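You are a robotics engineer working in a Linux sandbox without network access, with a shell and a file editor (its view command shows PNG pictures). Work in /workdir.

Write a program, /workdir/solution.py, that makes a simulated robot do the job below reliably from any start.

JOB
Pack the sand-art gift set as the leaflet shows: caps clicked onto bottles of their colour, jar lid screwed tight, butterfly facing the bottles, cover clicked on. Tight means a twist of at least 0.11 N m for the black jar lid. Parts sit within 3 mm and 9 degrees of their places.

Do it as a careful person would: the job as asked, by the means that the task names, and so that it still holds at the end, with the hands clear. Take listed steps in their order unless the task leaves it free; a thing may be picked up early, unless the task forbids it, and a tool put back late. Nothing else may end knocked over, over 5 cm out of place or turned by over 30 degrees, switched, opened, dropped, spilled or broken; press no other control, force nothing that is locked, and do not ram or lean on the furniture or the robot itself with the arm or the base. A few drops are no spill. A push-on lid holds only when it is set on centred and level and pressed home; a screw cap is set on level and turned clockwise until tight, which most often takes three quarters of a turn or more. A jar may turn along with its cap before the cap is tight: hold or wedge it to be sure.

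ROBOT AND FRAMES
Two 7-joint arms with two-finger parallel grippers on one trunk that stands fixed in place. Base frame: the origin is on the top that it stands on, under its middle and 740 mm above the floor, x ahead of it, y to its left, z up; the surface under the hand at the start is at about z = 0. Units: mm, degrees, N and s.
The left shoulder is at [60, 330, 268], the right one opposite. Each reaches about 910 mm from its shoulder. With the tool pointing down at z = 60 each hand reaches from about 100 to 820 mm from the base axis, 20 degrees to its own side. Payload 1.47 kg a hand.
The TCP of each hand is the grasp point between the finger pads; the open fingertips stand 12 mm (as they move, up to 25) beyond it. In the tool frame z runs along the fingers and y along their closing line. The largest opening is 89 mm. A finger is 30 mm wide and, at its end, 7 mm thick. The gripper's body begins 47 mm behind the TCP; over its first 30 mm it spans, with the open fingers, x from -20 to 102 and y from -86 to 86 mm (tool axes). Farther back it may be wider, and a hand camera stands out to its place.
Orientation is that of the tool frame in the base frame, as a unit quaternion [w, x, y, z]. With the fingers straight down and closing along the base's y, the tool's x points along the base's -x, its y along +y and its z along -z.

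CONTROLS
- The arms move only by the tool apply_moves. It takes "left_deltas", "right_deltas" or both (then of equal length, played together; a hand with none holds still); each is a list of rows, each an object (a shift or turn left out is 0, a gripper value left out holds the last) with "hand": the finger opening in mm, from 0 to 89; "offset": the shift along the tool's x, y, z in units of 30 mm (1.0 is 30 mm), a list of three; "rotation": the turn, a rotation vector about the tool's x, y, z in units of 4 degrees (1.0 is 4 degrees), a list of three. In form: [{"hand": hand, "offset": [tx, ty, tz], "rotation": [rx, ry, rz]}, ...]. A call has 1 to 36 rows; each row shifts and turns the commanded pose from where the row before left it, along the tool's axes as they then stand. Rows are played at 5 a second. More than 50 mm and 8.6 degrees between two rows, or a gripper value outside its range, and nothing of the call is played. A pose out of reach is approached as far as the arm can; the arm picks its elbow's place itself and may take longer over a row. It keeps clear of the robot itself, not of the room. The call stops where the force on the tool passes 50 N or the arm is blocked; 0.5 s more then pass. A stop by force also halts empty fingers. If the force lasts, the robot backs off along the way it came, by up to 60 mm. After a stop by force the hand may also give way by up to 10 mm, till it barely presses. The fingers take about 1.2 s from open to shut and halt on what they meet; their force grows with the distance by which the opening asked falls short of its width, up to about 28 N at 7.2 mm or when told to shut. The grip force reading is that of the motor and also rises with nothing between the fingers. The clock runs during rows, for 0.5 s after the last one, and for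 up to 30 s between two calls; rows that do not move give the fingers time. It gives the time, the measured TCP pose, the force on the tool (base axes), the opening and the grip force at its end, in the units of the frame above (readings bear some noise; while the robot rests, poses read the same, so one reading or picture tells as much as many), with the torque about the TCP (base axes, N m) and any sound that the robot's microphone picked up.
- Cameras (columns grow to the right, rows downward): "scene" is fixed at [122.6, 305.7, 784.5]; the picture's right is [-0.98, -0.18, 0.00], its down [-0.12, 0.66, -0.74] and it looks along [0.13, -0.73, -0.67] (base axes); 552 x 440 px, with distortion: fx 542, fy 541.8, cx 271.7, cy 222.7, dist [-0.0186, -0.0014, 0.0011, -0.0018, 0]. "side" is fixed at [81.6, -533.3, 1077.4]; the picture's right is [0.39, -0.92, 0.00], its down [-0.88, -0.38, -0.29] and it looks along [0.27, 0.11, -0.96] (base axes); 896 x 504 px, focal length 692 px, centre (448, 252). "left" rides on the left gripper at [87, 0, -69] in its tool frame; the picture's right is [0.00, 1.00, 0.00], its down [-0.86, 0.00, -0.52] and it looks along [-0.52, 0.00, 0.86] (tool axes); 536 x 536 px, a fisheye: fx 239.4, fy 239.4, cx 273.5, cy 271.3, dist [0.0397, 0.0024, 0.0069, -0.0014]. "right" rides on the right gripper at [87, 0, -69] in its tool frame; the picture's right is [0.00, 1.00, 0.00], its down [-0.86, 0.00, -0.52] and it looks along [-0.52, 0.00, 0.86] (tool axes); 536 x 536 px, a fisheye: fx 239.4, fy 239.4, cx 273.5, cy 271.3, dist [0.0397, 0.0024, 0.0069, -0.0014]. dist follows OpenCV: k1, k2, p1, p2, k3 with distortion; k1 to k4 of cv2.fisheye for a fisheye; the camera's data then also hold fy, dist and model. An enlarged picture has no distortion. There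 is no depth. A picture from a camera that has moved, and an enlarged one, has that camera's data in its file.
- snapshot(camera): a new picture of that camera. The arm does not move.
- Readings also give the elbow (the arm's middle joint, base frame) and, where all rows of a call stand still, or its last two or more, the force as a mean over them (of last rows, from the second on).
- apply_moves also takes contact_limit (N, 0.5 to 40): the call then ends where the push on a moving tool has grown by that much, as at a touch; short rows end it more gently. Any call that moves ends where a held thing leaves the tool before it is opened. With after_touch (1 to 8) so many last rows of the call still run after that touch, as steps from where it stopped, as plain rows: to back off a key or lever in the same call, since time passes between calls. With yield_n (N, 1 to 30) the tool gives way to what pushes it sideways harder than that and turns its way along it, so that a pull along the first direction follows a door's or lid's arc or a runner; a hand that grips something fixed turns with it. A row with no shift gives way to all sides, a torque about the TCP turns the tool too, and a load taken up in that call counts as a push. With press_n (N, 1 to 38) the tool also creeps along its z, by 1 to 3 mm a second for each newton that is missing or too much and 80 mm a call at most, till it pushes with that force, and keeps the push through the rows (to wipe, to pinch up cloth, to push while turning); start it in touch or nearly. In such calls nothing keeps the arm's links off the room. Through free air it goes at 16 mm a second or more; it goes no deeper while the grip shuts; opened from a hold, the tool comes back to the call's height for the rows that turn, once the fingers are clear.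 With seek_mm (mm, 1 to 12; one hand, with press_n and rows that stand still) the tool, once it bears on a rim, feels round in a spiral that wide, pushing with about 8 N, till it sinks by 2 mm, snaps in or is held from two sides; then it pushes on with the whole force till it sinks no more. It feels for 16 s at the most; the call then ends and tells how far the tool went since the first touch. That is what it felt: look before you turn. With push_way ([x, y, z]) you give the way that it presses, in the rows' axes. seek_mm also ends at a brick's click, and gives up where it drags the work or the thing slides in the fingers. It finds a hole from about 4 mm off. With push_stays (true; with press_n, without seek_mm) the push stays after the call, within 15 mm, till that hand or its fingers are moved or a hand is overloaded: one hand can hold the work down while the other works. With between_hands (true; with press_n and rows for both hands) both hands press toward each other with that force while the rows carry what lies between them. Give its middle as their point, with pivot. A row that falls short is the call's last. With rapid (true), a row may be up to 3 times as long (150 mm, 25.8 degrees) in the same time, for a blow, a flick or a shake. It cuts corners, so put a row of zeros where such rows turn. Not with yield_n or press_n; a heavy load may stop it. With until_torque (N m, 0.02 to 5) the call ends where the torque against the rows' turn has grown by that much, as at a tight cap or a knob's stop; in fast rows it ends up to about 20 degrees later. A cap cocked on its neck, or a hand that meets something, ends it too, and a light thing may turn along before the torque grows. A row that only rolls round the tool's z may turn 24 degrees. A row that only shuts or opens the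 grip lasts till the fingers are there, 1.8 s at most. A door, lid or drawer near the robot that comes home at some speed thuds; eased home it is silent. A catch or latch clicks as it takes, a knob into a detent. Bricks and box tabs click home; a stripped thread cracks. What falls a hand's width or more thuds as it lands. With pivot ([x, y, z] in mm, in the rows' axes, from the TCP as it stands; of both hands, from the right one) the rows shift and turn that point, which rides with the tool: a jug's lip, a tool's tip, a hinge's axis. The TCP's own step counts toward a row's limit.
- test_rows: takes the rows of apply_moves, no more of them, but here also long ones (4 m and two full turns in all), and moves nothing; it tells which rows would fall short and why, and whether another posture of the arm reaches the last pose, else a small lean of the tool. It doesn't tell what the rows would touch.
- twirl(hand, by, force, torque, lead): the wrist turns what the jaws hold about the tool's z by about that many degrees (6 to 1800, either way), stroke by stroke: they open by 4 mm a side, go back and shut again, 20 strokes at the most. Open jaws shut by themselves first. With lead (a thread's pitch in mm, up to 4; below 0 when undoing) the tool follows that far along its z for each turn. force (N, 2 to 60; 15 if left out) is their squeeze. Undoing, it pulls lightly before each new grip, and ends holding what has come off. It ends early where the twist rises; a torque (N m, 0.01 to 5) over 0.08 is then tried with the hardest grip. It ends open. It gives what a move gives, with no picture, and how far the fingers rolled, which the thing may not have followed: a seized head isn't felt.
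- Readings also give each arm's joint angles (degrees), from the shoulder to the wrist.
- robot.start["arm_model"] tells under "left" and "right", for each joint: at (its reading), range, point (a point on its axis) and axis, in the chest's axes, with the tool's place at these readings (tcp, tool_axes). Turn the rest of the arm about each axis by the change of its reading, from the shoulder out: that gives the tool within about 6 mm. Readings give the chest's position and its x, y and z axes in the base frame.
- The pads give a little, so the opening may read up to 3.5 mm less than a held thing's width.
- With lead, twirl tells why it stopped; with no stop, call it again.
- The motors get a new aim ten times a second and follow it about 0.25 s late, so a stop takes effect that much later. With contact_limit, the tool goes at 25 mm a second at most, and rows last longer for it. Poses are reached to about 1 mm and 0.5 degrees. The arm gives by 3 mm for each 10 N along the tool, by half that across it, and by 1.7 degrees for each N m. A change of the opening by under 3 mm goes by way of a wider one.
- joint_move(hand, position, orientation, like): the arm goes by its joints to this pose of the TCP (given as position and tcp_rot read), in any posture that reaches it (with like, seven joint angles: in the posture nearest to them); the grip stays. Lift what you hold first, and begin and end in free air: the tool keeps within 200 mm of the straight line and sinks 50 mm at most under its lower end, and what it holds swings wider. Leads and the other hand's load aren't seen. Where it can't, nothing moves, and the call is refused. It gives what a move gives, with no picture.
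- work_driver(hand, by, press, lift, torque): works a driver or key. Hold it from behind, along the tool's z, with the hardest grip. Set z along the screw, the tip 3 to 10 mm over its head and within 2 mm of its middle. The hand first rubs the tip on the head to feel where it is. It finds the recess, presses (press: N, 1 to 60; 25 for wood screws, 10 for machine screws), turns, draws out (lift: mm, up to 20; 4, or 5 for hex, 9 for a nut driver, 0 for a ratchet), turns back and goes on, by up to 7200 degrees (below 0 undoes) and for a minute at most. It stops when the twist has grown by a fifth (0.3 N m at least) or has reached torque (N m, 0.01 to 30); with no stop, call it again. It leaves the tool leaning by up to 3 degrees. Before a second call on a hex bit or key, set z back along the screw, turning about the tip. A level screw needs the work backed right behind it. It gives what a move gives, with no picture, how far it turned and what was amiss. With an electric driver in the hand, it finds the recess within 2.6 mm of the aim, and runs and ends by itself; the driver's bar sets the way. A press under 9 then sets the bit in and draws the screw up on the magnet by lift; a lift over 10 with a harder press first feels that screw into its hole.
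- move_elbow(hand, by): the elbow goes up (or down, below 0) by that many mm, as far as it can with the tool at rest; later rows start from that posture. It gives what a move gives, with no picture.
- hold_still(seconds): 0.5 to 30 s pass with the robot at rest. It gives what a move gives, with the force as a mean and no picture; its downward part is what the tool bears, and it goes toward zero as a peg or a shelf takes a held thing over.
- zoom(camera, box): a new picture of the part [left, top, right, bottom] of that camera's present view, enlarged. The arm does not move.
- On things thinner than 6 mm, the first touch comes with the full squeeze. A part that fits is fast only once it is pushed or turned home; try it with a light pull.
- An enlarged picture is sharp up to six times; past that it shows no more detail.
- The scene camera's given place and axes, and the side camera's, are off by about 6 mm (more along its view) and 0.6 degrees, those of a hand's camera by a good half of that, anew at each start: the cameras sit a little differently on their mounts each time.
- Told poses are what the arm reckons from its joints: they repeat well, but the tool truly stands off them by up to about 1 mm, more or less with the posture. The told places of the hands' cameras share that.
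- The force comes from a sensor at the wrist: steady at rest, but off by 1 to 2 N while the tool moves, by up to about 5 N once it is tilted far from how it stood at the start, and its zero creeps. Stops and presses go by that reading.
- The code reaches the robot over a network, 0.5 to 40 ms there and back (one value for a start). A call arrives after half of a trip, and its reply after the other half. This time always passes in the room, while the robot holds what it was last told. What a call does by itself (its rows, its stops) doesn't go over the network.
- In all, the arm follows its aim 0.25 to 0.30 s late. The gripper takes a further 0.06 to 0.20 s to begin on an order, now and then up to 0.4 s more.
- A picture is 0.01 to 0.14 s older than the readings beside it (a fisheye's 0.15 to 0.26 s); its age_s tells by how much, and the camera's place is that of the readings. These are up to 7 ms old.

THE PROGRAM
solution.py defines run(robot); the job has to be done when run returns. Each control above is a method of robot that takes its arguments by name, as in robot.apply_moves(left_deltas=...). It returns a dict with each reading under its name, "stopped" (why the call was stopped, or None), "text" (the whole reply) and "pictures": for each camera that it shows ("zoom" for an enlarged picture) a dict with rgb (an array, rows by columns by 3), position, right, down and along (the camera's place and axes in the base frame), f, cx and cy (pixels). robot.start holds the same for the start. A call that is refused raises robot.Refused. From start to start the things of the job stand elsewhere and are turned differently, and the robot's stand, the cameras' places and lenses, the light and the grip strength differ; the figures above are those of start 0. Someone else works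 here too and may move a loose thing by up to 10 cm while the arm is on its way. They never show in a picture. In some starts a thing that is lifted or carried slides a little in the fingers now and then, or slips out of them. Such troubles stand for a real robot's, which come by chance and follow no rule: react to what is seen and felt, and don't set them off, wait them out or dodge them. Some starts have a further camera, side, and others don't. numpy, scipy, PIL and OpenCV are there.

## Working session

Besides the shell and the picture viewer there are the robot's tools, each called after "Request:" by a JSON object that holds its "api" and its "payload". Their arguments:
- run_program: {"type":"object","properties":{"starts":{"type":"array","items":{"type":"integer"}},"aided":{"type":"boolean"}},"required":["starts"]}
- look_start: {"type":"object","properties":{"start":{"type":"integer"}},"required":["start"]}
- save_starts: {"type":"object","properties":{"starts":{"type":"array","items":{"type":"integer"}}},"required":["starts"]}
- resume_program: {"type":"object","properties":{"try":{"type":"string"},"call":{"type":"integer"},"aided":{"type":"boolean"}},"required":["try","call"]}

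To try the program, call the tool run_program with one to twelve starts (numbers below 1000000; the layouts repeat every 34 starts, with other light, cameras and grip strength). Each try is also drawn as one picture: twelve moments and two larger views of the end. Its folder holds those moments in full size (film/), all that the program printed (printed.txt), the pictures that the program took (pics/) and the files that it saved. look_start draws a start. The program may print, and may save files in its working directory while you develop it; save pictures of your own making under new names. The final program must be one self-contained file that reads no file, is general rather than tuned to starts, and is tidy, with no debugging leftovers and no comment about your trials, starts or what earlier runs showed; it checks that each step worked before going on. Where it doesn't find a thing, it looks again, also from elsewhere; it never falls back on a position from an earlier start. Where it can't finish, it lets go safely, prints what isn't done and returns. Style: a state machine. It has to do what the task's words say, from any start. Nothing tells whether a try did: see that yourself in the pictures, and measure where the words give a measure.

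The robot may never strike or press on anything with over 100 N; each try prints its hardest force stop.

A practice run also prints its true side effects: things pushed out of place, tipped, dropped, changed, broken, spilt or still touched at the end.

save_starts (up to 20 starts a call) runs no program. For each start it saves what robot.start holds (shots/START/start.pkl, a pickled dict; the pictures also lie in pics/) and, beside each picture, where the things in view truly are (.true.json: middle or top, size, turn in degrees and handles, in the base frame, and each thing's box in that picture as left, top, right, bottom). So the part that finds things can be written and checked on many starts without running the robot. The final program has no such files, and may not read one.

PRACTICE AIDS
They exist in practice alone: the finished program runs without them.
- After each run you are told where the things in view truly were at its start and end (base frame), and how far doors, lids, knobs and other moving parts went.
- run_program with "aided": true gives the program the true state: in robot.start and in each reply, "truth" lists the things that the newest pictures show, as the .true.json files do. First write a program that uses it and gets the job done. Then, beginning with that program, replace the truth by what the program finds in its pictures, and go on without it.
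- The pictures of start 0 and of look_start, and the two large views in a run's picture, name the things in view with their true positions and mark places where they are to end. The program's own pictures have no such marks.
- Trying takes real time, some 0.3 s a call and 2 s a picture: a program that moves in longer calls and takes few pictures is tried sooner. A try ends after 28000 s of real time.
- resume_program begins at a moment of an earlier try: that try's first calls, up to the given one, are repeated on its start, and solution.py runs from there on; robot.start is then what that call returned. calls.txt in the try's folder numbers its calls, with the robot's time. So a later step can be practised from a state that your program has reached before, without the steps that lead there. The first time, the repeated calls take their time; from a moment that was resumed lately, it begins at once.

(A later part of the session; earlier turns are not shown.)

```bash
cd /workdir && wc -l src/*.py dev/*.py && cat src/00_head.py src/10_geometry.py src/20_body.py
```

```text
    11 src/00_head.py
   130 src/10_geometry.py
   160 src/20_body.py
   191 src/30_motion.py
    68 src/40_views.py
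   207 src/45_shapes.py
    50 src/48_fitting.py
    87 src/50_room.py
   192 src/52_finding.py
   117 src/60_planner.py
   151 src/65_world.py
    84 dev/base.py
    11 dev/build.py
    28 dev/c1.py
    20 dev/c2.py
    18 dev/c3.py
    10 dev/c4.py
     6 dev/c5.py
    13 dev/carve.py
    21 dev/carve2.py
    53 dev/common.py
    24 dev/d1.py
    11 dev/d2.py
    16 dev/d3.py
    14 dev/e1.py
    19 dev/e10.py
    35 dev/e11.py
    19 dev/e12.py
    21 dev/e2.py
    26 dev/e3.py
    25 dev/e4.py
    55 dev/e5.py
    58 dev/e6.py
    12 dev/e7.py
    14 dev/e8.py
    29 dev/e9.py
    21 dev/fake.py
    53 dev/kin0.py
    39 dev/lib.py
    14 dev/m1.py
    24 dev/m10.py
    17 dev/m11.py
     8 dev/m12.py
     4 dev/m13.py
     5 dev/m14.py
    28 dev/m15.py
    10 dev/m16.py
    19 dev/m17.py
     7 dev/m18.py
    49 dev/m2.py
    10 dev/m3.py
     5 dev/m4.py
     5 dev/m5.py
     9 dev/m6.py
    20 dev/m7.py
    14 dev/m8.py
    22 dev/m9.py
     8 dev/montage.py
     4 dev/p1.py
    43 dev/p2.py
    42 dev/p3.py
    21 dev/p4.py
     8 dev/s1.py
     9 dev/show.py
  1384 dev/sol.py
    27 dev/tools.py
     6 dev/truth.py
     2 dev/v1.py
  3943 total
"""Packs the sand-art gift set in the leaflet's order."""
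from collections import namedtuple
from functools import cached_property, lru_cache
from itertools import product

import cv2
import numpy as np
from scipy import ndimage
from scipy.optimize import milp
from scipy.sparse.csgraph import dijkstra
from scipy.spatial.transform import Rotation
# ---------------------------------------------------------------- geometry

X, Y, UP = np.eye(3)
DOWN = np.diag([-1.0, 1.0, -1.0])


def unit(v):
    v = np.asarray(v, float)
    return v / np.maximum(np.linalg.norm(v, axis=-1, keepdims=True), 1e-12)


def spin(axis, degrees):
    """Rotation matrices about coordinate axis 0, 1 or 2, for one angle or an array of them."""
    a = np.radians(np.asarray(degrees, float))
    i, j = (axis + 1) % 3, (axis + 2) % 3
    m = np.zeros(a.shape + (3, 3))
    m[..., axis, axis] = 1
    m[..., i, i] = m[..., j, j] = np.cos(a)
    m[..., j, i] = np.sin(a)
    m[..., i, j] = -np.sin(a)
    return m


def turn(vector):
    """The rotation matrix of a rotation vector in degrees."""
    return Rotation.from_rotvec(vector, degrees=True).as_matrix()


def turn_of(matrix):
    return Rotation.from_matrix(matrix).as_rotvec(degrees=True)


def angle_between(a, b):
    return np.degrees(np.arccos(np.clip(np.sum(unit(a) * unit(b), -1), -1, 1)))


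def shortest_turn(a, b):
    """The smallest rotation that takes direction a to direction b."""
    return turn(unit(np.cross(a, b)) * angle_between(a, b))


def frame_along(axis):
    """A rotation whose third column is the axis."""
    side = unit(np.cross(axis, X if abs(axis[0]) < 0.8 else Y))
    return np.column_stack([side, np.cross(axis, side), axis])


def heading(degrees):
    return spin(2, degrees)[..., 0]


def tool_axes(yaw, pitch=0.0):
    """Fingers down, turned by yaw; a positive pitch raises the camera's side."""
    return spin(2, yaw) @ DOWN @ spin(1, pitch)


class Pose:
    """A place and an orientation."""

    def __init__(self, p, R=np.eye(3)):
        self.p, self.R = np.array(p, float), np.array(R, float)

    def __matmul__(self, other):
        return Pose(self.at(other.p), self.R @ other.R)

    def __add__(self, shift):
        return Pose(self.p + shift, self.R)

    def at(self, points):
        return self.p + np.asarray(points, float) @ self.R.T

    def local(self, points):
        return (np.asarray(points, float) - self.p) @ self.R

    def inverse(self):
        return Pose(-self.p @ self.R, self.R.T)

    @property
    def axis(self):
        return self.R[:, 2]

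    @property
    def tilt(self):
        return float(angle_between(self.axis, UP))


class Solid:
    """An obstacle: a box, or a cylinder about its z axis."""

    def __init__(self, pose, low, high, is_round=False):
        low, high = np.array(low, float), np.array(high, float)
        self.pose = Pose(pose.at((low + high) / 2), pose.R)
        self.half, self.is_round = (high - low) / 2, is_round
        self.extent = np.abs(pose.R) @ self.half

    @classmethod
    def cylinder(cls, pose, radius, z0, z1):
        return cls(pose, (-radius, -radius, z0), (radius, radius, z1), True)

    def distance(self, points):
        q = np.abs(self.pose.local(points))
        if self.is_round:
            d = np.stack([np.hypot(q[..., 0], q[..., 1]), q[..., 2]], -1) - self.half[1:]
        else:
            d = q - self.half
        return np.sqrt(np.sum(np.maximum(d, 0) ** 2, -1)) + np.minimum(d.max(-1), 0)

    def hides(self, eye, points):
        """For which points the line of sight from the eye passes through the solid."""
        start = self.pose.local(eye)
        way = self.pose.local(points) - start + 1e-9
        ends = np.stack([(-self.half - start) / way, (self.half - start) / way])
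        enter, leave = ends.min(0).max(-1), ends.max(0).min(-1)
        if self.is_round:
            a, b = np.sum(way[..., :2] ** 2, -1), way[..., :2] @ start[:2]
            root = np.sqrt(np.maximum(b * b - a * (start[:2] @ start[:2] - self.half[0] ** 2), 0))
            enter, leave = np.maximum(enter, (-b - root) / a), np.minimum(leave, (-b + root) / a)
        return (enter < leave) & (leave > 0) & (enter < 0.995)


def clearance(centres, radii, solids, enough=45.0):
    """The least gap between each set of balls (the last but one axis) and the solids, up to enough."""
    gap = np.full(centres.shape[:-2], enough)
    sets, radii = centres.reshape((-1,) + centres.shape[-2:]), np.broadcast_to(radii, centres.shape[-2])
    low, high = sets.min(0) - radii[:, None] - enough, sets.max(0) + radii[:, None] + enough
    places, extents = np.reshape([(solid.pose.p, solid.extent) for solid in solids], (-1, 2, 1, 3)).swapaxes(0, 1)
    for solid, near in zip(solids, np.all((low < places + extents) & (high > places - extents), -1)):
        if near.any():
            gap = np.minimum(gap, (solid.distance(centres[..., near, :]) - radii[near]).min(-1))
    return gap
# ---------------------------------------------------------------- the robot's body

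SHOULDERS = {"left": np.array([60.0, 330.0, 268.0]), "right": np.array([60.0, -330.0, 268.0])}
JOINT_SIGNS = {"left": np.array([-1, 1, -1, 1, -1, 1, -1]), "right": np.ones(7)}
JOINT_LOW = np.array([-175, -116, -175, -3, -175, -95, -175])
JOINT_HIGH = np.array([175, 118, 175, 181, 175, 178, 175])
LINK_OFFSETS = np.array([(0, 0, 0), (0, 0, 0), (0, 0, 293), (52.5, 0, 0), (-77.5, 0, 342.5),
                         (0, 0, 0), (-76, 0, 97), (0, 0, 150)], float)
LINK_CAPSULES = [  # link, the path of its middle line, radius
    (1, [(0, 0, 0), (0, 82, 0), (0, 82, 105), (0, 0, 105)], 53),
    (1, [(0, 0, 140), (0, 0, 220)], 46),
    (2, [(0, 0, -55), (52, 8, 0), (52, -40, 0)], 47),
    (3, [(0, -80, 0), (-77, -78, 85), (-77, 0, 85)], 46),
    (3, [(-77, 0, 120), (-77, 0, 180)], 41),
    (4, [(0, -12, -140), (0, -56, -80), (0, -56, -35)], 36),
    (5, [(0, -54, 0), (0, 16, 0)], 40),
    (5, [(-38, 0, 0), (-76, 0, 0), (-76, 0, 85)], 43),
]
FULLY_OPEN = 89.0
CAMERA_MOUNT = Pose((86.7, 0, -69.3), spin(1, -31.1) @ spin(2, 90))


def link_balls():
    balls = []
    for link, path, radius in LINK_CAPSULES:
        path = np.array(path, float)
        balls.append((link, *path[0], radius))
        for a, b in zip(path, path[1:]):
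            steps = int(np.ceil(np.linalg.norm(b - a) / 42))
            balls += [(link, *(a + (b - a) * (k + 1) / steps), radius) for k in range(steps)]
    balls = np.array(balls)
    return balls[:, 0].astype(int), balls[:, 1:4], balls[:, 4]


BALL_LINKS, BALL_CENTRES, BALL_RADII = link_balls()


def fingertip(width):
    """How far the fingertips stand beyond the TCP at this opening."""
    return np.sqrt(55 ** 2 - (width / 2 - 9) ** 2) - 30


def hand_balls(width):
    """Balls (x, y, z, radius) that cover the gripper, in the tool frame."""
    tip, half = fingertip(width), width / 2
    knuckle = np.array([0, np.interp(width, [0, 25, 50, 89], [43, 54, 65, 78]),
                        np.interp(width, [0, 25, 50, 89], [-42, -48, -54, -68])])
    pin = np.array([0, half + 9, tip - 47])
    finger = [(x, half + 3.5, tip - z, 3.5) for x in (-12, -4, 4, 12) for z in (3.3, 11, 20, 34)]
    finger += [(x, half + y, tip - 0.3, 0.3) for x in (-14.7, 14.7) for y in (0.3, 6.7)]
    finger += [(x, half + 7, tip - z, 6) for x in (-3, 3) for z in (16, 30)]
    finger += [(*(pin + x * X), 10) for x in (-5, 5)] + [(*(pin + knuckle) / 2, 10), (*knuckle, 11)]
    side = finger + [(x, y, -55, 10) for x in (-11, 21) for y in (14, 42)]
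    side += [(4, 22, -88, 31), (0, 12, -125, 38), (-46, 7, -91, 12), (-46, 7, -110, 12)]
    middle = [(0, 0, -160, 39), (0, -42, -165, 12), (91, 0, -82, 21), (68, 0, -101, 9), (50, 0, -112, 9)]
    side = np.array(side, float)
    return np.vstack([side, side * [1, -1, 1, 1], middle])


def hand_solids(tool, width):
    """Boxes that cover what the hand's camera sees of the hand."""
    tip, half = fingertip(width), width / 2
    boxes = [((-20, -95, -140), (36, 95, -44))]
    for side in (-1, 1):
        for x, y0, y1, z0, z1 in ((17, half - 1, half + 9, tip - 44, tip + 2),
                                  (11, half, half + 16, tip - 44, tip - 8),
                                  (17, max(half - 20, 0), half + 45, -50, tip - 38)):
            boxes.append(((-x, min(side * y0, side * y1), z0), (x, max(side * y0, side * y1), z1)))
    return [Solid(tool, *box) for box in boxes]


def link_frames(side, q):
    """Origins and axes of the seven links and the tool, for rows of joint angles."""
    q = np.atleast_2d(q) * JOINT_SIGNS[side]
    p, R = np.tile(SHOULDERS[side], (len(q), 1)), np.tile(np.eye(3), (len(q), 1, 1))
    origins, axes = [], []
    for i, offset in enumerate(LINK_OFFSETS):
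        p = p + R @ offset
        R = R @ (spin(2, 180) if i == 7 else spin(2 - i % 2, q[:, i]))
        origins.append(p)
        axes.append(R)
    return np.stack(origins, 1), np.stack(axes, 1)


def tool_pose(side, q):
    origins, axes = link_frames(side, q)
    return Pose(origins[0, 7], axes[0, 7])


def body_balls(side, q, carried):
    """Centres of the arm's balls, and of the balls that ride with the tool."""
    origins, axes = link_frames(side, q)
    centres = BALL_CENTRES * [1, JOINT_SIGNS[side][0], 1]
    arm = origins[:, BALL_LINKS] + np.einsum("nbij,bj->nbi", axes[:, BALL_LINKS], centres)
    hand = origins[:, 7, None] + carried[:, :3] @ axes[:, 7].transpose(0, 2, 1)
    return arm, hand


def postures(side, pose, step=4.0):
    """The joint angles that put the tool at the pose, sampled over the last joint."""
    q7 = np.arange(-170.0, 171.0, step)
    R6 = pose.R @ spin(2, 180 - q7)
    wrist = pose.at(-LINK_OFFSETS[7]) - R6 @ LINK_OFFSETS[6] - SHOULDERS[side]
    upper, fore = LINK_OFFSETS[2] + LINK_OFFSETS[3], LINK_OFFSETS[4]
    cosine = (np.sum(wrist ** 2, 1) - upper @ upper - fore @ fore) / (
        2 * np.linalg.norm(upper) * np.linalg.norm(fore))
    u = unit(wrist)
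    ux, uz = np.sum(u * R6[..., 0], 1), np.sum(u * R6[..., 2], 1)
    found = []
    with np.errstate(invalid="ignore", divide="ignore"):
        q4 = np.degrees(np.arccos(cosine) + np.arctan2(upper[0], upper[2]) - np.arctan2(fore[0], fore[2]))
        v = unit(spin(1, -q4) @ upper + fore)
        for flip in (1, -1):
            q6 = -np.degrees(np.arctan2(ux, uz) + flip * np.arccos(v[:, 2] / np.hypot(ux, uz)))
            R5 = R6 @ spin(1, -q6)
            z = R5[..., 2]
            x = (u - v[:, 2:] * z) / v[:, :1]
            R4 = np.stack([x, np.cross(z, x), z], -1)
            q5 = np.degrees(np.arctan2(np.sum(R4[..., 1] * R5[..., 0], 1), np.sum(x * R5[..., 0], 1)))
            R3 = R4 @ spin(1, -q4)
            for s in (1, -1):
                q1, q2, q3 = np.degrees([np.arctan2(s * R3[:, 1, 2], s * R3[:, 0, 2]),
                                         s * np.arccos(R3[:, 2, 2]),
                                         np.arctan2(s * R3[:, 2, 1], -s * R3[:, 2, 0])])
                found.append(np.column_stack([q1, q2, q3, q4, q5, (q6 + 180) % 360 - 180, q7]))
    q = np.vstack(found) * JOINT_SIGNS[side]
    return q[np.all((q > JOINT_LOW + 4) & (q < JOINT_HIGH - 1), 1)]


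def follow(side, q, pose, steps=3):
    """Where rows of joint angles end up when the tool goes to a nearby pose with the least motion."""
    q = np.array(q, float, ndmin=2)
    for k in range(steps + 2):
        origins, axes = link_frames(side, q)
        spins = np.stack([axes[:, i, :, 2 - i % 2] for i in range(7)], 1) * JOINT_SIGNS[side][:, None]
        jacobian = np.concatenate([np.cross(spins, origins[:, 7:] - origins[:, :7]) / 300, spins], 2)
        error = np.hstack([(pose.p - origins[:, 7]) / 300,
                           np.radians(turn_of(pose.R @ axes[:, 7].transpose(0, 2, 1)))])
        gram = jacobian.transpose(0, 2, 1) @ jacobian + 1e-4 * np.eye(6)
        change = (jacobian @ np.linalg.solve(gram, error[..., None]))[..., 0]
        q += np.degrees(change) / max(steps - k, 1)
    return q


def self_gap(side, arm, hand, radii):
    """The least gap between parts of one arm that can meet."""
    def between(a, ra, b, rb):
        square = np.sum(a * a, 2)[:, :, None] + np.sum(b * b, 2)[:, None] - 2 * a @ b.transpose(0, 2, 1)
        return (np.sqrt(np.maximum(square, 0)) - ra[:, None] - rb).min((1, 2))

    near, fore, far = BALL_LINKS <= 1, (BALL_LINKS == 3) | (BALL_LINKS == 4), BALL_LINKS >= 4
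    foot = Pose(SHOULDERS[side] * [1, 1, 0])
    column = [Solid.cylinder(foot, 48, 0, 268), Solid.cylinder(foot, 64, 0, 16),
              Solid(foot, (-100, -30, 0), (0, 30, 60))]
    moving = np.concatenate([arm[:, BALL_LINKS >= 2], hand], 1)
    return np.min([
        clearance(moving, np.append(BALL_RADII[BALL_LINKS >= 2], radii), column),
        between(np.concatenate([arm[:, far], hand], 1), np.append(BALL_RADII[far], radii),
                arm[:, near], BALL_RADII[near]),
        between(hand, radii, arm[:, fore], BALL_RADII[fore])], 0)
```

```bash
cd /workdir && cat src/30_motion.py
```

```text
# ---------------------------------------------------------------- planning and moving


class Trouble(Exception):
    """A step did not work."""


class Space:
    """The room that one arm has, with a given opening and load."""

    def __init__(self, side, solids, width, load=()):
        self.side, self.solids = side, solids
        self.carried = np.vstack([hand_balls(width), np.reshape(load, (-1, 4))])

    def hand_gap(self, poses):
        p, R = np.array([o.p for o in poses]), np.array([o.R for o in poses])
        centres = p[:, None] + self.carried[:, :3] @ R.transpose(0, 2, 1)
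        return clearance(centres, self.carried[:, 3], self.solids)

    def link_gap(self, q):
        """What the links have to spare, for rows of joint angles."""
        arm, hand = body_balls(self.side, q, self.carried)
        return np.minimum(clearance(arm, BALL_RADII, self.solids) - LINK_MARGIN,
                          self_gap(self.side, arm, hand, self.carried[:, 3]) - SELF_MARGIN)

    def gaps(self, q):
        hand = body_balls(self.side, q, self.carried)[1]
        return self.link_gap(q), clearance(hand, self.carried[:, 3], self.solids)

    def best_posture(self, pose, near, onward=()):
        """A posture for the pose from which straight moves also reach the onward poses, and its cost."""
        q = postures(self.side, pose)
        costs = (np.linalg.norm((q - near) * JOINT_WEIGHTS, axis=1) * 0.25
                 + np.linalg.norm(np.maximum(np.abs(q) - EASY_ANGLES, 0), axis=1))
        best = (None, np.inf)
        for batch in np.split(np.argsort(costs)[:48], (6, 20)):
            if not len(batch) or costs[batch[0]] >= best[1]:
                break
            end, spare = q[batch], self.link_gap(q[batch])
            for goal in onward:
                if np.any(spare > 0):
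                    end = follow(self.side, end, goal)
                    inside = np.all((end > JOINT_LOW + 2) & (end < JOINT_HIGH - 1), 1)
                    inside &= np.linalg.norm(link_frames(self.side, end)[0][:, 7] - goal.p, axis=1) < 1
                    spare = np.where(inside, np.minimum(spare, self.link_gap(end)), -1)
            total = np.where(spare > 0, costs[batch] + 2 * np.maximum(20 - spare, 0), np.inf)
            best = min(best, (q[batch[np.argmin(total)]], total.min()), key=lambda pair: pair[1])
        return best

    def route(self, start, goal, hub):
        """Postures that lead from start to goal along free straight lines in joint space.

        Detours rise and draw toward the hub. The hand keeps a wider berth away from both ends.
        """
        ends = np.array([start, goal])
        tight = np.minimum(np.array(self.gaps(ends)) - 1, [[0], [TRAVEL_MARGIN]])

        def free(q, berth):
            apart = np.maximum(np.abs(q[:, None] - ends).max(2) - 5, 0)
            links, hand = self.gaps(q)
            return ((links > np.minimum((tight[0] + 0.4 * apart).min(1), 0))
                    & (hand > np.minimum((tight[1] + 0.8 * apart).min(1), berth)))

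        def line_free(a, b, berth):
            q = np.linspace(a, b, int(np.abs(b - a).max() / 1.5) + 2)
            return free(q[::5], berth).all() and free(q, berth).all()

        if line_free(start, goal, BERTHS[0]):
            return [goal]
        for berth, stops in zip(BERTHS, (3, 5)):
            nodes = detours(self.side, np.linspace(start, goal, stops), hub)
            nodes = np.vstack([ends, nodes[free(nodes, berth)]])
            lengths, checked = np.linalg.norm((nodes[:, None] - nodes) * JOINT_WEIGHTS, axis=2) + 15, set()
            for _ in range(300):
                onward, path = dijkstra(lengths, indices=1, return_predecessors=True)[1], [0]
                while onward[path[-1]] >= 0:
                    path.append(onward[path[-1]])
                if path[-1] != 1:
                    break
                for i, j in zip(path, path[1:]):
                    if (i, j) not in checked and not line_free(nodes[i], nodes[j], berth):
                        lengths[i, j] = lengths[j, i] = np.inf
                        break
                    checked.add((i, j))
                else:
                    return nodes[path[1:]]
        raise Trouble("no free way for the arm")


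LINK_MARGIN, SELF_MARGIN, TRAVEL_MARGIN, BERTHS = 10.0, 6.0, 16.0, (42.0, 28.0)
JOINT_WEIGHTS = np.array([1, 1, 1, 1, 0.7, 0.7, 0.35])
EASY_ANGLES = np.array([70, 60, 25, 165, 25, 120, 150])


def detours(side, q, hub):
    """Postures with the tool higher, or nearer to the hub, than in these."""
    pulls, lifts = np.array(list(product((0, 0.2, 0.5, 1), (0, 40, 90, 160))) * len(q)).T[..., None]
    q = np.repeat(q, len(lifts) // len(q), 0)
    origins, axes = link_frames(side, q)
    q = follow(side, q, Pose(origins[:, 7] + pulls * (hub - origins[:, 7]) + lifts * UP, axes[:, 7]), 6)
    return q[np.all((q > JOINT_LOW + 4) & (q < JOINT_HIGH - 2), 1)]


class Arm:
    """One arm: its latest readings and its moves."""

    def __init__(self, robot, side):
        self.robot, self.side = robot, side
        self.mount_error = np.zeros(6)
        self.read(robot.start)
        self.aim = self.pose
        self.first_view = self.view_in(robot.start, side)

    def read(self, reply):
        def value(name):
            return np.array(reply[f"{self.side}_{name}"], float)

        self.pose = Pose(value("position"), Rotation.from_quat(np.roll(value("tcp_rot"), -1)).as_matrix())
        self.force, self.torque, self.q = value("contact_force"), value("torque"), value("joint angles")
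        self.width, self.squeeze = float(value("gripper_width")), float(value("grip_force"))
        self.stopped, self.text = reply.get("stopped"), reply["text"]

    def solids(self):
        """Cylinders that cover the arm as it stands."""
        centres = body_balls(self.side, self.q, np.zeros((1, 4)))[0][0]
        return ([Solid.cylinder(Pose(p), r, -r, r) for p, r in zip(centres[::2], BALL_RADII[::2] + 12)]
                + [Solid.cylinder(self.pose, 112, -170, 30),
                   Solid.cylinder(Pose(SHOULDERS[self.side]), 64, -SHOULDERS[self.side][2], 0)])

    def rows_to(self, goal, step, degrees=8.0):
        """Rows that take the commanded pose straight to the goal."""
        shift, twist = goal.p - self.aim.p, turn_of(self.aim.R.T @ goal.R)
        n = int(max(1, np.ceil(np.linalg.norm(shift) / step), np.ceil(np.linalg.norm(twist) / degrees)))
        return [{"offset": (shift @ self.aim.R @ turn(twist * k / n) / n / 30).tolist(),
                 "rotation": (twist / n / 4).tolist()} for k in range(n)]

    def play(self, rows, **options):
        self.read(self.robot.apply_moves(**{self.side + "_deltas": rows}, **options))

    def line(self, goal, step=25.0, **options):
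        """Moves the tool straight to the goal. Tells whether it got there without a stop."""
        rows = self.rows_to(goal, step)
        for k in range(0, len(rows), 36):
            self.play(rows[k:k + 36], **options)
            if self.stopped or "out of reach" in self.text:
                self.aim = self.pose
                return False
        self.aim = goal
        return True

    def grip(self, width):
        self.play([{"hand": float(np.clip(width, 0, FULLY_OPEN))}])

    def rest(self, seconds=0.5):
        self.read(self.robot.hold_still(seconds=seconds))

    def view_in(self, reply, name):
        return View(reply["pictures"][name], self.pose.p, self.width, self.mount_error)

    def snapshot(self):
        return self.view_in(self.robot.snapshot(camera=self.side), self.side)

    def zoom(self, target, radius):
        """An enlarged view of a ball round the target."""
        lens, local = self.first_view, camera_on(self.pose, self.mount_error).local(target)
        half = np.clip(lens.focal[0] * radius / np.linalg.norm(local), 45, 150)
        middle = np.clip(lens.project(lens.pose.at(local)), half + 1, len(lens.rgb) - half - 1)
        box = np.round(np.append(middle - half, middle + half)).astype(int).tolist()
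        return self.view_in(self.robot.zoom(camera=self.side, box=box), "zoom")

    def travel(self, goal, space, hub):
        """Takes the arm to a posture through free air."""
        for _ in range(4):
            if all(self.hop_to(q) for q in space.route(self.q, goal, hub)):
                return
        raise Trouble("the arm does not get there")

    def hop_to(self, goal):
        start = self.q
        for q in np.linspace(start, goal, int(np.max(np.abs(goal - start) * JOINT_WEIGHTS) / 55) + 2)[1:]:
            pose = tool_pose(self.side, q)
            try:
                self.read(self.robot.joint_move(
                    hand=self.side, position=pose.p.tolist(), like=q.tolist(),
                    orientation=np.roll(Rotation.from_matrix(pose.R).as_quat(), 1).tolist()))
            except self.robot.Refused:
                return False
            self.aim = self.pose if self.stopped else pose
            if self.stopped:
                raise Trouble("the arm met something on its way")
        return True
```

```bash
cd /workdir && cat src/40_views.py src/45_shapes.py src/48_fitting.py src/50_room.py
```

```text
# ---------------------------------------------------------------- pictures

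IMAGE_CIRCLE = 270


def camera_on(tool, mount_error):
    return tool @ CAMERA_MOUNT @ Pose(mount_error[:3], turn(mount_error[3:]))


def in_sight(eye, points, solids):
    clear = np.ones(np.shape(points)[:-1], bool)
    for solid in solids:
        clear &= ~solid.hides(eye, points)
    return clear


class View:
    """A picture from a hand's camera. Its place follows from the tool's and the mounting error."""

    def __init__(self, picture, position, width, mount_error):
        self.rgb = picture["rgb"].astype(np.float32)
        axes = np.column_stack([picture["right"], picture["down"], picture["along"]])
        self.tool = Pose(position, Rotation.from_matrix(axes).as_matrix() @ CAMERA_MOUNT.R.T)
        self.pose = camera_on(self.tool, mount_error)
        self.hand = hand_solids(self.tool, width)
        self.focal = np.array([picture["f"], picture.get("fy", picture["f"])])
        self.centre = np.array([picture["cx"], picture["cy"]])
        self.bend = picture["dist"] if picture.get("model") == "fisheye" else None

    def frames(self, pixels):
        inside = np.all((pixels > 4) & (pixels < len(self.rgb) - 4), -1)
        return inside if self.bend is None else inside & (np.linalg.norm(pixels - self.centre, axis=-1) < IMAGE_CIRCLE)

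    def sees(self, points, solids=()):
        """Which points lie in the picture, hidden neither by the hand nor by the solids."""
        return self.frames(self.project(points)) & in_sight(self.pose.p, points, [*self.hand, *solids])

    def stretch(self, angle):
        return 1 + sum(k * angle ** (2 * i + 2) for i, k in enumerate(self.bend))

    def project(self, points):
        q = self.pose.local(points)
        if self.bend is None:
            return q[..., :2] / np.maximum(q[..., 2:], 1e-3) * self.focal + self.centre
        off_axis = np.maximum(np.hypot(q[..., :1], q[..., 1:2]), 1e-9)
        angle = np.arctan2(off_axis, q[..., 2:])
        return q[..., :2] / off_axis * angle * self.stretch(angle) * self.focal + self.centre

    def rays(self, pixels):
        flat = (np.asarray(pixels, float) - self.centre) / self.focal
        if self.bend is None:
            return unit(np.concatenate([flat, np.ones_like(flat[..., :1])], -1)) @ self.pose.R.T
        angle = bent = np.linalg.norm(flat, axis=-1, keepdims=True)
        for _ in range(6):
            angle = bent / self.stretch(angle)
        return np.concatenate([unit(flat) * np.sin(angle), np.cos(angle)], -1) @ self.pose.R.T

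    def on_level(self, pixels, z):
        rays = self.rays(pixels)
        return self.pose.p + rays * (z - self.pose.p[2]) / rays[..., 2:]

    def colours(self, pixels, image=None):
        """The picture's values at these pixels; zero outside it."""
        image = self.rgb if image is None else image
        flat = np.reshape(pixels, (-1, 2)).astype(np.float32)
        rows = np.vstack([flat, np.zeros((256 - len(flat) % 256, 2), np.float32)]).reshape(-1, 256, 2)
        values = cv2.remap(image, rows, None, cv2.INTER_LINEAR).reshape((-1,) + image.shape[2:])
        return values[:len(flat)].reshape(np.shape(pixels)[:-1] + image.shape[2:])
# ---------------------------------------------------------------- the shapes of the parts

Hold = namedtuple("Hold", "pose width cost")  # the part's pose in the tool frame, and the fingers' opening
Skin = namedtuple("Skin", "points normals paints")  # the normals' lengths are areas


class Turned:
    """A part that is round about its z axis.

    Each ring is (z, radius, paint up to the next ring). The fingers take it within the band. It can
    rest at the tilts in rests, and it rights itself when it is let go leaning by up to lean degrees.
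    It is brought home with the tool no more than steepest degrees off its axis.
    """

    yaws = [0]

    def __init__(self, rings, band, rests, grooves=(), lean=0, steepest=60):
        self.z, self.r = (np.array([ring[k] for ring in rings], float) for k in (0, 1))
        self.paints = [ring[2] for ring in rings[:-1]]
        self.normals = unit(np.column_stack([np.diff(self.z), -np.diff(self.r)]))
        self.band, self.rests, self.grooves, self.lean, self.steepest = band, rests, grooves, lean, steepest
        self.height, self.radius = self.z[-1], self.r.max()
        self.middle = np.array([0, 0, self.height / 2])
        self.size = np.hypot(self.radius, self.height / 2)
        around = heading(np.arange(0, 360, 22.5))
        self.outline = (self.r[:, None, None] * around + self.z[:, None, None] * UP).reshape(-1, 3)
        self.balls = np.array([(0, 0, z, self.radius)
                               for z in np.linspace(self.radius / 2, self.height - self.radius / 2, 5)])

    def radius_at(self, z):
        return np.interp(z, self.z + np.arange(len(self.z)) * 1e-6, self.r, -1, -1)

    def solids(self, pose):
        """Cylinders that cover it; nothing may pass under the overhang of an upright part."""
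        rises = np.nonzero(np.diff(self.z) > 0)[0]
        radii = np.maximum(self.r[rises], self.r[rises + 1])
        if pose.tilt < 10:
            radii = np.maximum.accumulate(radii[::-1])[::-1]
        return [Solid.cylinder(pose, r, self.z[rises[radii == r][0]], self.z[rises[radii == r][-1] + 1])
                for r in np.unique(radii)]

    @cached_property
    def holds(self):
        """The ways to hold it: by its side at any pitch, or by its two ends."""
        low, high = self.band
        zs, width = np.arange(0, self.height, 0.5) + 0.25, 2 * self.radius
        tip, in_band = fingertip(width), (zs > low) & (zs < high)
        wanted, step = min(high - low - 1, 20), 1.5 if high - low < 20 else 3
        found = []
        for pitch, across in product(range(-170, 181, 10), np.arange(-15, 15.1, 3)):
            R = tool_axes(0, pitch)
            for along in np.arange(low - 21, high + 21, step):
                pose = Pose(np.array([across, 0, along]) - R[:, 2] * (tip - 6), R).inverse()
                x, _, z = pose.at(zs[:, None] * UP).T
                inset = np.minimum(15 - np.abs(x), tip - z)
                held = in_band & (inset > 2) & (z > tip - 38)
                if held.sum() < 8:
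                    continue
                outline = pose.at(self.outline)
                if not np.any((np.abs(outline[:, 0]) < 24) & (outline[:, 2] < tip - 42)):
                    cost = (40 * max(1 - held.sum() / 2 / wanted, 0) + 4 * max(7 - inset[held].max(), 0)
                            + 0.4 * abs(x[held].mean()) + 0.2 * abs(zs[held].mean() - self.height / 2))
                    found.append(Hold(pose, width, cost))
        if 90 in self.rests:
            for side, across, depth in product((-1, 1), range(-12, 13, 3), (3, 5, 8)):
                R = np.column_stack([side * Y, side * UP, X])
                place = self.middle + R @ (across, 0, depth - fingertip(self.height))
                found.append(Hold(Pose(place, R).inverse(), self.height, 40 + abs(across) - depth))
        return found

    def twins(self, pose, step=15):
        """The poses that look the same as this one, the first with its y level."""
        R = spin(2, np.degrees(np.arctan2(pose.axis[1], pose.axis[0]))) @ spin(1, pose.tilt)
        return [Pose(pose.p, R @ own) for own in spin(2, np.arange(0, 360, step))]

    def can_seat(self, hold):
        """Whether it can be brought home in this hold: by its side, and leaning little enough."""
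        pitch = angle_between(hold.pose.axis, -UP)
        centred = self.steepest > 0 or abs(hold.pose.p[0]) < 0.1
        return abs(hold.pose.axis[1]) < 0.5 and pitch < self.steepest + 1 and centred

    @cached_property
    def skin(self):
        spacing, found = np.sqrt(self.radius * (self.radius + self.height)) / 6, []
        for i, (outward, upward) in enumerate(self.normals):
            length = np.hypot(self.z[i + 1] - self.z[i], self.r[i + 1] - self.r[i])
            rows = int(np.ceil(length / spacing))
            for k in range(rows):
                z, r = (a[i] + (a[i + 1] - a[i]) * (k + 0.5) / rows for a in (self.z, self.r))
                count = max(int(2 * np.pi * r / spacing), 3)
                area = length / rows * 2 * np.pi * r / count
                found += [(r * out + z * UP, (outward * out + upward * UP) * area, self.paints[i])
                          for out in heading((np.arange(count) + k / 2) * 360 / count)]
        return Skin(*map(np.array, zip(*found)))

    def edges(self, eye):
        """Points and directions of the edges that show from the eye, all in the part's frame."""
        away, bearing = np.hypot(*eye[:2]), np.degrees(np.arctan2(eye[1], eye[0]))
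        found = [circle((0, 0, z), r) for z, r in self.grooves if (eye[2] - z) * (z - self.height / 2) > 0]
        for i, (outward, upward) in enumerate(self.normals):
            lean = self.r[i] * outward - upward * (eye[2] - self.z[i])
            if abs(lean) < outward * away and self.z[i + 1] - self.z[i] > 2:
                for side in (-1, 1):
                    out = heading(bearing + side * np.degrees(np.arccos(lean / outward / away)))
                    found.append(segment(*(self.r[j] * out + self.z[j] * UP for j in (i, i + 1))))
            if i:
                ring, along = circle((0, 0, self.z[i]), self.r[i])
                sight = unit(eye - ring)
                facing = [n[0] * np.sum(unit(ring * [1, 1, 0]) * sight, 1) + n[1] * sight[:, 2] > 0
                          for n in self.normals[i - 1:i + 1]]
                marked = self.paints[i] != self.paints[i - 1] or self.normals[i] @ self.normals[i - 1] < 0.4
                shows = facing[0] | facing[1] if marked else facing[0] ^ facing[1]
                found.append((ring[shows], along[shows]))
        points, directions = map(np.vstack, zip(*found))
        path = points[:, None] + unit(eye - points)[:, None] * np.arange(1.5, 60, 2)[:, None]
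        shows = np.all(np.hypot(path[..., 0], path[..., 1]) > self.radius_at(path[..., 2]) - 0.3, 1)
        return points[shows], directions[shows]


class Slab:
    """A part that is known by a painted box, which the fingers take across its x from above.

    The box stands on a clear body, if there is one. Its +x face is painted back.
    """

    lean, steepest = 0, 20

    def __init__(self, size, rests, back="own", body=(0, 0, 0), chamfer=0.0):
        self.half, self.rests, self.back, self.chamfer = np.array(size) / 2, rests, back, chamfer
        self.height, self.size = body[2] + size[2], np.linalg.norm(self.half)
        self.middle = np.array([0, 0, self.height - self.half[2]])
        self.yaws = range(0, 360, 15)
        self.boxes = [(self.middle - self.half, self.middle + self.half)]
        if body[2]:
            self.boxes.append((np.array(body) * [-0.5, -0.5, 0], np.array(body) * [0.5, 0.5, 1]))
        self.outline = np.array([corner for box in self.boxes for corner in product(*zip(*box))])
        low, high = self.boxes[-1]
        steps = [np.linspace(a + 6, b - 6, int((b - a) / 22) + 1) for a, b in zip(low, high)]
        self.balls = np.array([(*p, 9) for p in product(*steps) if np.any((p < low + 7) | (p > high - 7))])

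    def solids(self, pose):
        return [Solid(pose, *box) for box in self.boxes]

    @cached_property
    def holds(self):
        width, found = 2 * self.half[0], []
        depth = min(2 * self.half[2] - 3, 26)
        for yaw, pitch in product((90, 270), range(-40, 41, 10)):
            R = tool_axes(yaw, pitch)
            tips = (self.height - depth + 15 * abs(R[2, 0])) * UP
            found.append(Hold(Pose(tips - R[:, 2] * fingertip(width), R).inverse(), width, 0.5 * abs(pitch)))
        return found

    def twins(self, pose, step=180):
        return [pose] + [Pose(pose.p, pose.R @ spin(2, 180))] * (self.back == "own")

    def can_seat(self, hold):
        return angle_between(hold.pose.axis, -UP) < self.steepest + 1

    @cached_property
    def skin(self):
        found = []
        for k, side in product(range(3), (-1, 1)):
            counts = np.where(np.arange(3) == k, 1, np.ceil(self.half * 12 / self.size).clip(3)).astype(int)
            normal = side * np.eye(3)[k]
            area = 4 * self.half.prod() / self.half[k] / counts.prod()
            found += [(self.middle + self.half * (normal + (2 * np.array(cell) + 1) / counts - 1), normal * area,
                       self.back if normal[0] > 0 else "own") for cell in np.ndindex(*counts)]
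        return Skin(*map(np.array, zip(*found)))

    def edges(self, eye):
        found, half = [], self.half - self.chamfer
        for signs in product((-1, 0, 1), repeat=3):
            along, middle = 1 - np.abs(signs), self.middle + half * signs
            if along.sum() == 1 and np.any((eye - middle) * signs > 0):
                found.append(segment(middle - half * along, middle + half * along))
        return tuple(map(np.vstack, zip(*found)))


def circle(centre, radius):
    angles = np.linspace(0, 360, int(radius * 4) + 4, endpoint=False)
    return np.array(centre) + radius * heading(angles), heading(angles + 90)


def segment(a, b):
    points = np.linspace(a, b, int(np.linalg.norm(b - a) / 1.5) + 2)[1:-1]
    return points, np.tile(unit(b - a), (len(points), 1))


BOTTLE = Turned([(0, 0, "own"), (0, 12.5, "own"), (1.5, 14, "own"), (37, 14, "white"), (40, 14, "white"),
                 (44, 11.3, "white"), (44, 7.4, "white"), (51.5, 7.4, "white"), (53, 6.2, "foil"), (53, 0, "")],
                band=(2, 40), rests=(0, 90), lean=8)
CAP = Turned([(0, 0, "own"), (0, 11, "own"), (13, 11, "own"), (15.5, 4, "own"), (25, 2.2, "own"), (25, 0, "")],
             band=(0, 13), rests=(0, 90, 127), grooves=[(0, 7.8)], lean=25, steepest=20)
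JAR = Turned([(0, 0, "own"), (0, 17.3, "own"), (1.5, 19, "own"), (34, 19, "own"), (34, 15.8, "foil"),
              (42, 15.5, "foil"), (42, 0, "")], band=(2, 34), rests=(0, 90, 180), lean=15)
LID = Turned([(0, 0, "own"), (0, 20.2, "own"), (11.3, 20.2, "own"), (12, 19.5, "own"), (12, 0, "")],
             band=(0, 11.5), rests=(0, 90, 180), grooves=[(0, 16.5)], lean=30, steepest=0)
FUNNEL = Turned([(0, 0, "own"), (0, 6.3, "own"), (14, 6.3, "own"), (14, 10.5, "own"),
                 (35, 20, "own"), (44, 20, "own"), (44, 0, "")],
                band=(35, 44), rests=(0, 68, 180), grooves=[(44, 18)])
TUBE = Turned([(0, 0, "own"), (0, 8, "own"), (1, 9, "own"), (60, 9, "white"), (68, 9, "white"),
               (68, 0, "")], band=(2, 68), rests=(0, 90))
BRUSH = Turned([(0, 0, "own"), (0, 6.4, "own"), (41, 6.4, "foil"), (52, 6.6, "bristles"), (64, 8, "bristles"),
                (70, 4.5, "bristles"), (70, 0, "")], band=(46, 70), rests=(0, 91))
CARD = Slab((12, 118, 77), rests=(0, 90), back="foil")
COVER = Slab((16, 60, 18), rests=(0,), body=(148, 208, 85), chamfer=0.5)
# ---------------------------------------------------------------- fitting shapes to pictures


def edge_strengths(view, pixels, across):
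    """How sharply the colour changes at even steps across each edge point."""
    colours = view.colours(pixels[:, None] + across[:, None] * EDGE_STEPS[:, None])
    level = colours.mean(-1, keepdims=True)
    shade = np.concatenate([level, 2 * (colours - level)], -1) / (level.mean(1, keepdims=True) + 40)
    strength = np.linalg.norm(ndimage.gaussian_filter1d(shade, 1.5, axis=1, order=1), axis=-1)
    return np.maximum(strength - 0.7 * ndimage.uniform_filter1d(strength, 13, axis=1), 0)


EDGE_STEPS = np.linspace(-1, 1, 61)


def fit_edges(views, shape, place, spread, reach=6.0, rounds=4, solids=()):
    """Finds the numbers x for which the shape, at place(x, view), lies on the edges in the views.

    Each number is thought to be zero within its spread. Also gives the share of edges that were found.
    """
    spread = np.array(spread, float)
    x, share = np.zeros(len(spread)), 0.0
    for span in np.geomspace(reach, 1.8, rounds):
        slopes, strengths = [], []
        for view in views:
            pose = place(x, view)
            points, directions = shape.edges(pose.local(view.pose.p))
            shown = view.sees(pose.at(points), solids)
            points, directions = points[shown], directions[shown]
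            if len(points) < 10:
                continue
            pixels = view.project(pose.at(points))
            normals = unit(view.project(pose.at(points + 0.1 * directions)) - pixels)[:, ::-1] * [1, -1]
            scale = view.focal[0] / np.linalg.norm(pose.at(points) - view.pose.p, axis=1, keepdims=True)
            moved = [view.project(place(x + 0.01 * step, view).at(points)) for step in np.eye(len(x))]
            slopes.append(np.sum((moved - pixels) * normals, -1).T / scale / 0.01)
            strengths.append(edge_strengths(view, pixels, normals * scale * span))
        if not slopes:
            return x, 0.0
        slopes, strengths, offsets = np.vstack(slopes), np.vstack(strengths), EDGE_STEPS * span
        strengths = (strengths / (strengths + 0.02)) ** 2
        change = np.zeros(len(x))
        for blur in np.geomspace(span / 2.5, span / 8, 14):
            near = strengths * np.exp(-0.5 * ((offsets - (slopes @ change)[:, None]) / blur) ** 2)
            mass = near.sum(1)
            weights, aims = mass / (mass + 0.15), near @ offsets / (mass + 1e-9)
            prior = np.diag((2 * blur / spread) ** 2)
            change = np.linalg.solve(slopes.T * weights @ slopes + prior, slopes.T @ (weights * aims) - prior @ x)
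        x, share = x + change, np.mean(np.minimum(near.max(1) / 0.15, 1))
    return x, share
# ---------------------------------------------------------------- the work place, in the tray's frame

COLOURS = ["red", "yellow", "green", "blue", "pink"]
MAT_TOP, TRAY_TOP, WELL_FLOOR = 12.2, 34.0, 18.0
MAT = ((-209, -321, 0), (98, 361, MAT_TOP))
WELLS = {colour: (20, 76 - 38 * i, 14.7) for i, colour in enumerate(COLOURS)}
WELLS.update(jar=(-40, 70, 19.7), funnel=(-40, 10, 7.1), tube=(-40, -38, 9.7), brush=(-40, -78, 7.1))
DOTS = [(-3, WELLS[colour][1], 5) for colour in COLOURS]
SLOT = ((49, -60), (63, 60))
RINGS = [(-145, -12.5, 13.5), (-145, 62.5, 17), (-145, 137.5, 15)]


class Room:
    """What stands fixed round the tray. The tray's frame lies under its middle, level with the table."""

    def __init__(self, tray):
        self.tray = tray
        self.table = Solid(tray, (-900, -1500, -300), (900, 1500, 0))
        self.mat = Solid(tray, *MAT)
        self.insert = Solid(tray, (-70, -100, 0), (70, 100, TRAY_TOP))
        self.brackets = Solid(tray, (-84, -114, 0), (84, 114, 24))
        self.rings = [Solid.cylinder(tray + tray.R @ (x, y, 0), r, 0, MAT_TOP + 17) for x, y, r in RINGS]
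        self.holder = Solid(tray, (-159, 216, 0), (-131, 299, MAT_TOP + 20))
        self.leaflet = Solid(tray @ Pose((113, 0, 0), spin(1, 30)), (0, -196, 0), (70, 227, 320))
        self.bins = [Solid(tray, (-215, 388, 0), (-15, 700, 40)), Solid(tray, (-15, 455, 0), (200, 700, 40))]
        self.walls = [Solid(tray, (-900, -900, -300), (900, -337, 2000)),
                      Solid(tray, (330, -900, -300), (900, 1500, 2000))]
        self.stand = [Solid(Pose((0, 0, 0)), (-120, -50, 0), (80, 50, 190)),
                      Solid(Pose((0, 0, 0)), (-160, -35, 0), (0, 35, 950))]
        self.grounds = [self.table, self.mat]
        self.supports = [*self.grounds, self.insert]
        self.furniture = [self.insert, self.brackets, *self.rings, self.holder, self.leaflet,
                          *self.bins, *self.walls, *self.stand]
        self.painted = ([("sticks", solid) for solid in (*self.rings, self.holder)]
                        + [(None, solid) for solid in (self.leaflet, *self.bins, *self.stand)])

    def floor(self, points):
        """The height of the table, the mat or the tray under the points."""
        p = self.tray.local(points)[..., :2]
        on_mat, on_tray = np.all((p > MAT[0][:2]) & (p < MAT[1][:2]), -1), np.all(np.abs(p) < (70, 100), -1)
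        return self.tray.p[2] + np.where(on_tray, TRAY_TOP, MAT_TOP * on_mat)


class TrayTop:
    """The holes and dots in the tray's top."""

    def edges(self, eye):
        circles = [circle((x, y, TRAY_TOP), r) for x, y, r in [*WELLS.values(), *DOTS]]
        return [np.vstack(part) for part in zip(*circles)]

    def picture(self, points):
        x, y = points[..., 0], points[..., 1]
        bright = (np.abs(x) < 70) & (np.abs(y) < 100)
        bright &= ~np.all((points[..., :2] > SLOT[0]) & (points[..., :2] < SLOT[1]), -1)
        for well in WELLS.values():
            bright &= np.hypot(x - well[0], y - well[1]) > well[2]
        return cv2.GaussianBlur(bright.astype(np.float32), (0, 0), 1)


def level_grid(low, high, z, step):
    xs, ys = (np.arange(low[k], high[k] + step / 2, step) for k in (0, 1))
    return np.stack(np.broadcast_arrays(xs[:, None], ys, z), -1)


def spot_tray(view):
    """How well the tray's top matches in this view, and where."""
    grid, patch = level_grid((150, -700), (700, 200), TRAY_TOP, 2), level_grid((-76, -106), (76, 106), 0, 2)
    grey = np.log(view.colours(view.project(grid)).mean(-1) + 10)
    found = []
    for yaw in range(-12, 13, 4):
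        match = cv2.matchTemplate(grey, TrayTop().picture(patch @ spin(2, yaw)), cv2.TM_CCOEFF_NORMED)
        i, j = np.unravel_index(np.argmax(match), match.shape)
        middle = grid[i + len(patch) // 2, j + patch.shape[1] // 2]
        found.append((match[i, j], Pose(middle * [1, 1, 0], spin(2, yaw))))
    return max(found, key=lambda pair: pair[0])


def calibrate(views, tray):
    """The camera's mounting error, the tray's place and the share of edges found, from views of the tray."""
    def shifted(x):
        return Pose(tray.p + x[6:9], spin(2, x[9]) @ tray.R)

    def place(x, view):
        return view.pose @ camera_on(view.tool, x[:6]).inverse() @ shifted(x)

    x, share = fit_edges(views, TrayTop(), place, [5, 5, 8, 0.6, 0.6, 0.6, 20, 20, 0.15, 4], reach=10, rounds=7)
    return x[:6], shifted(x), share
```

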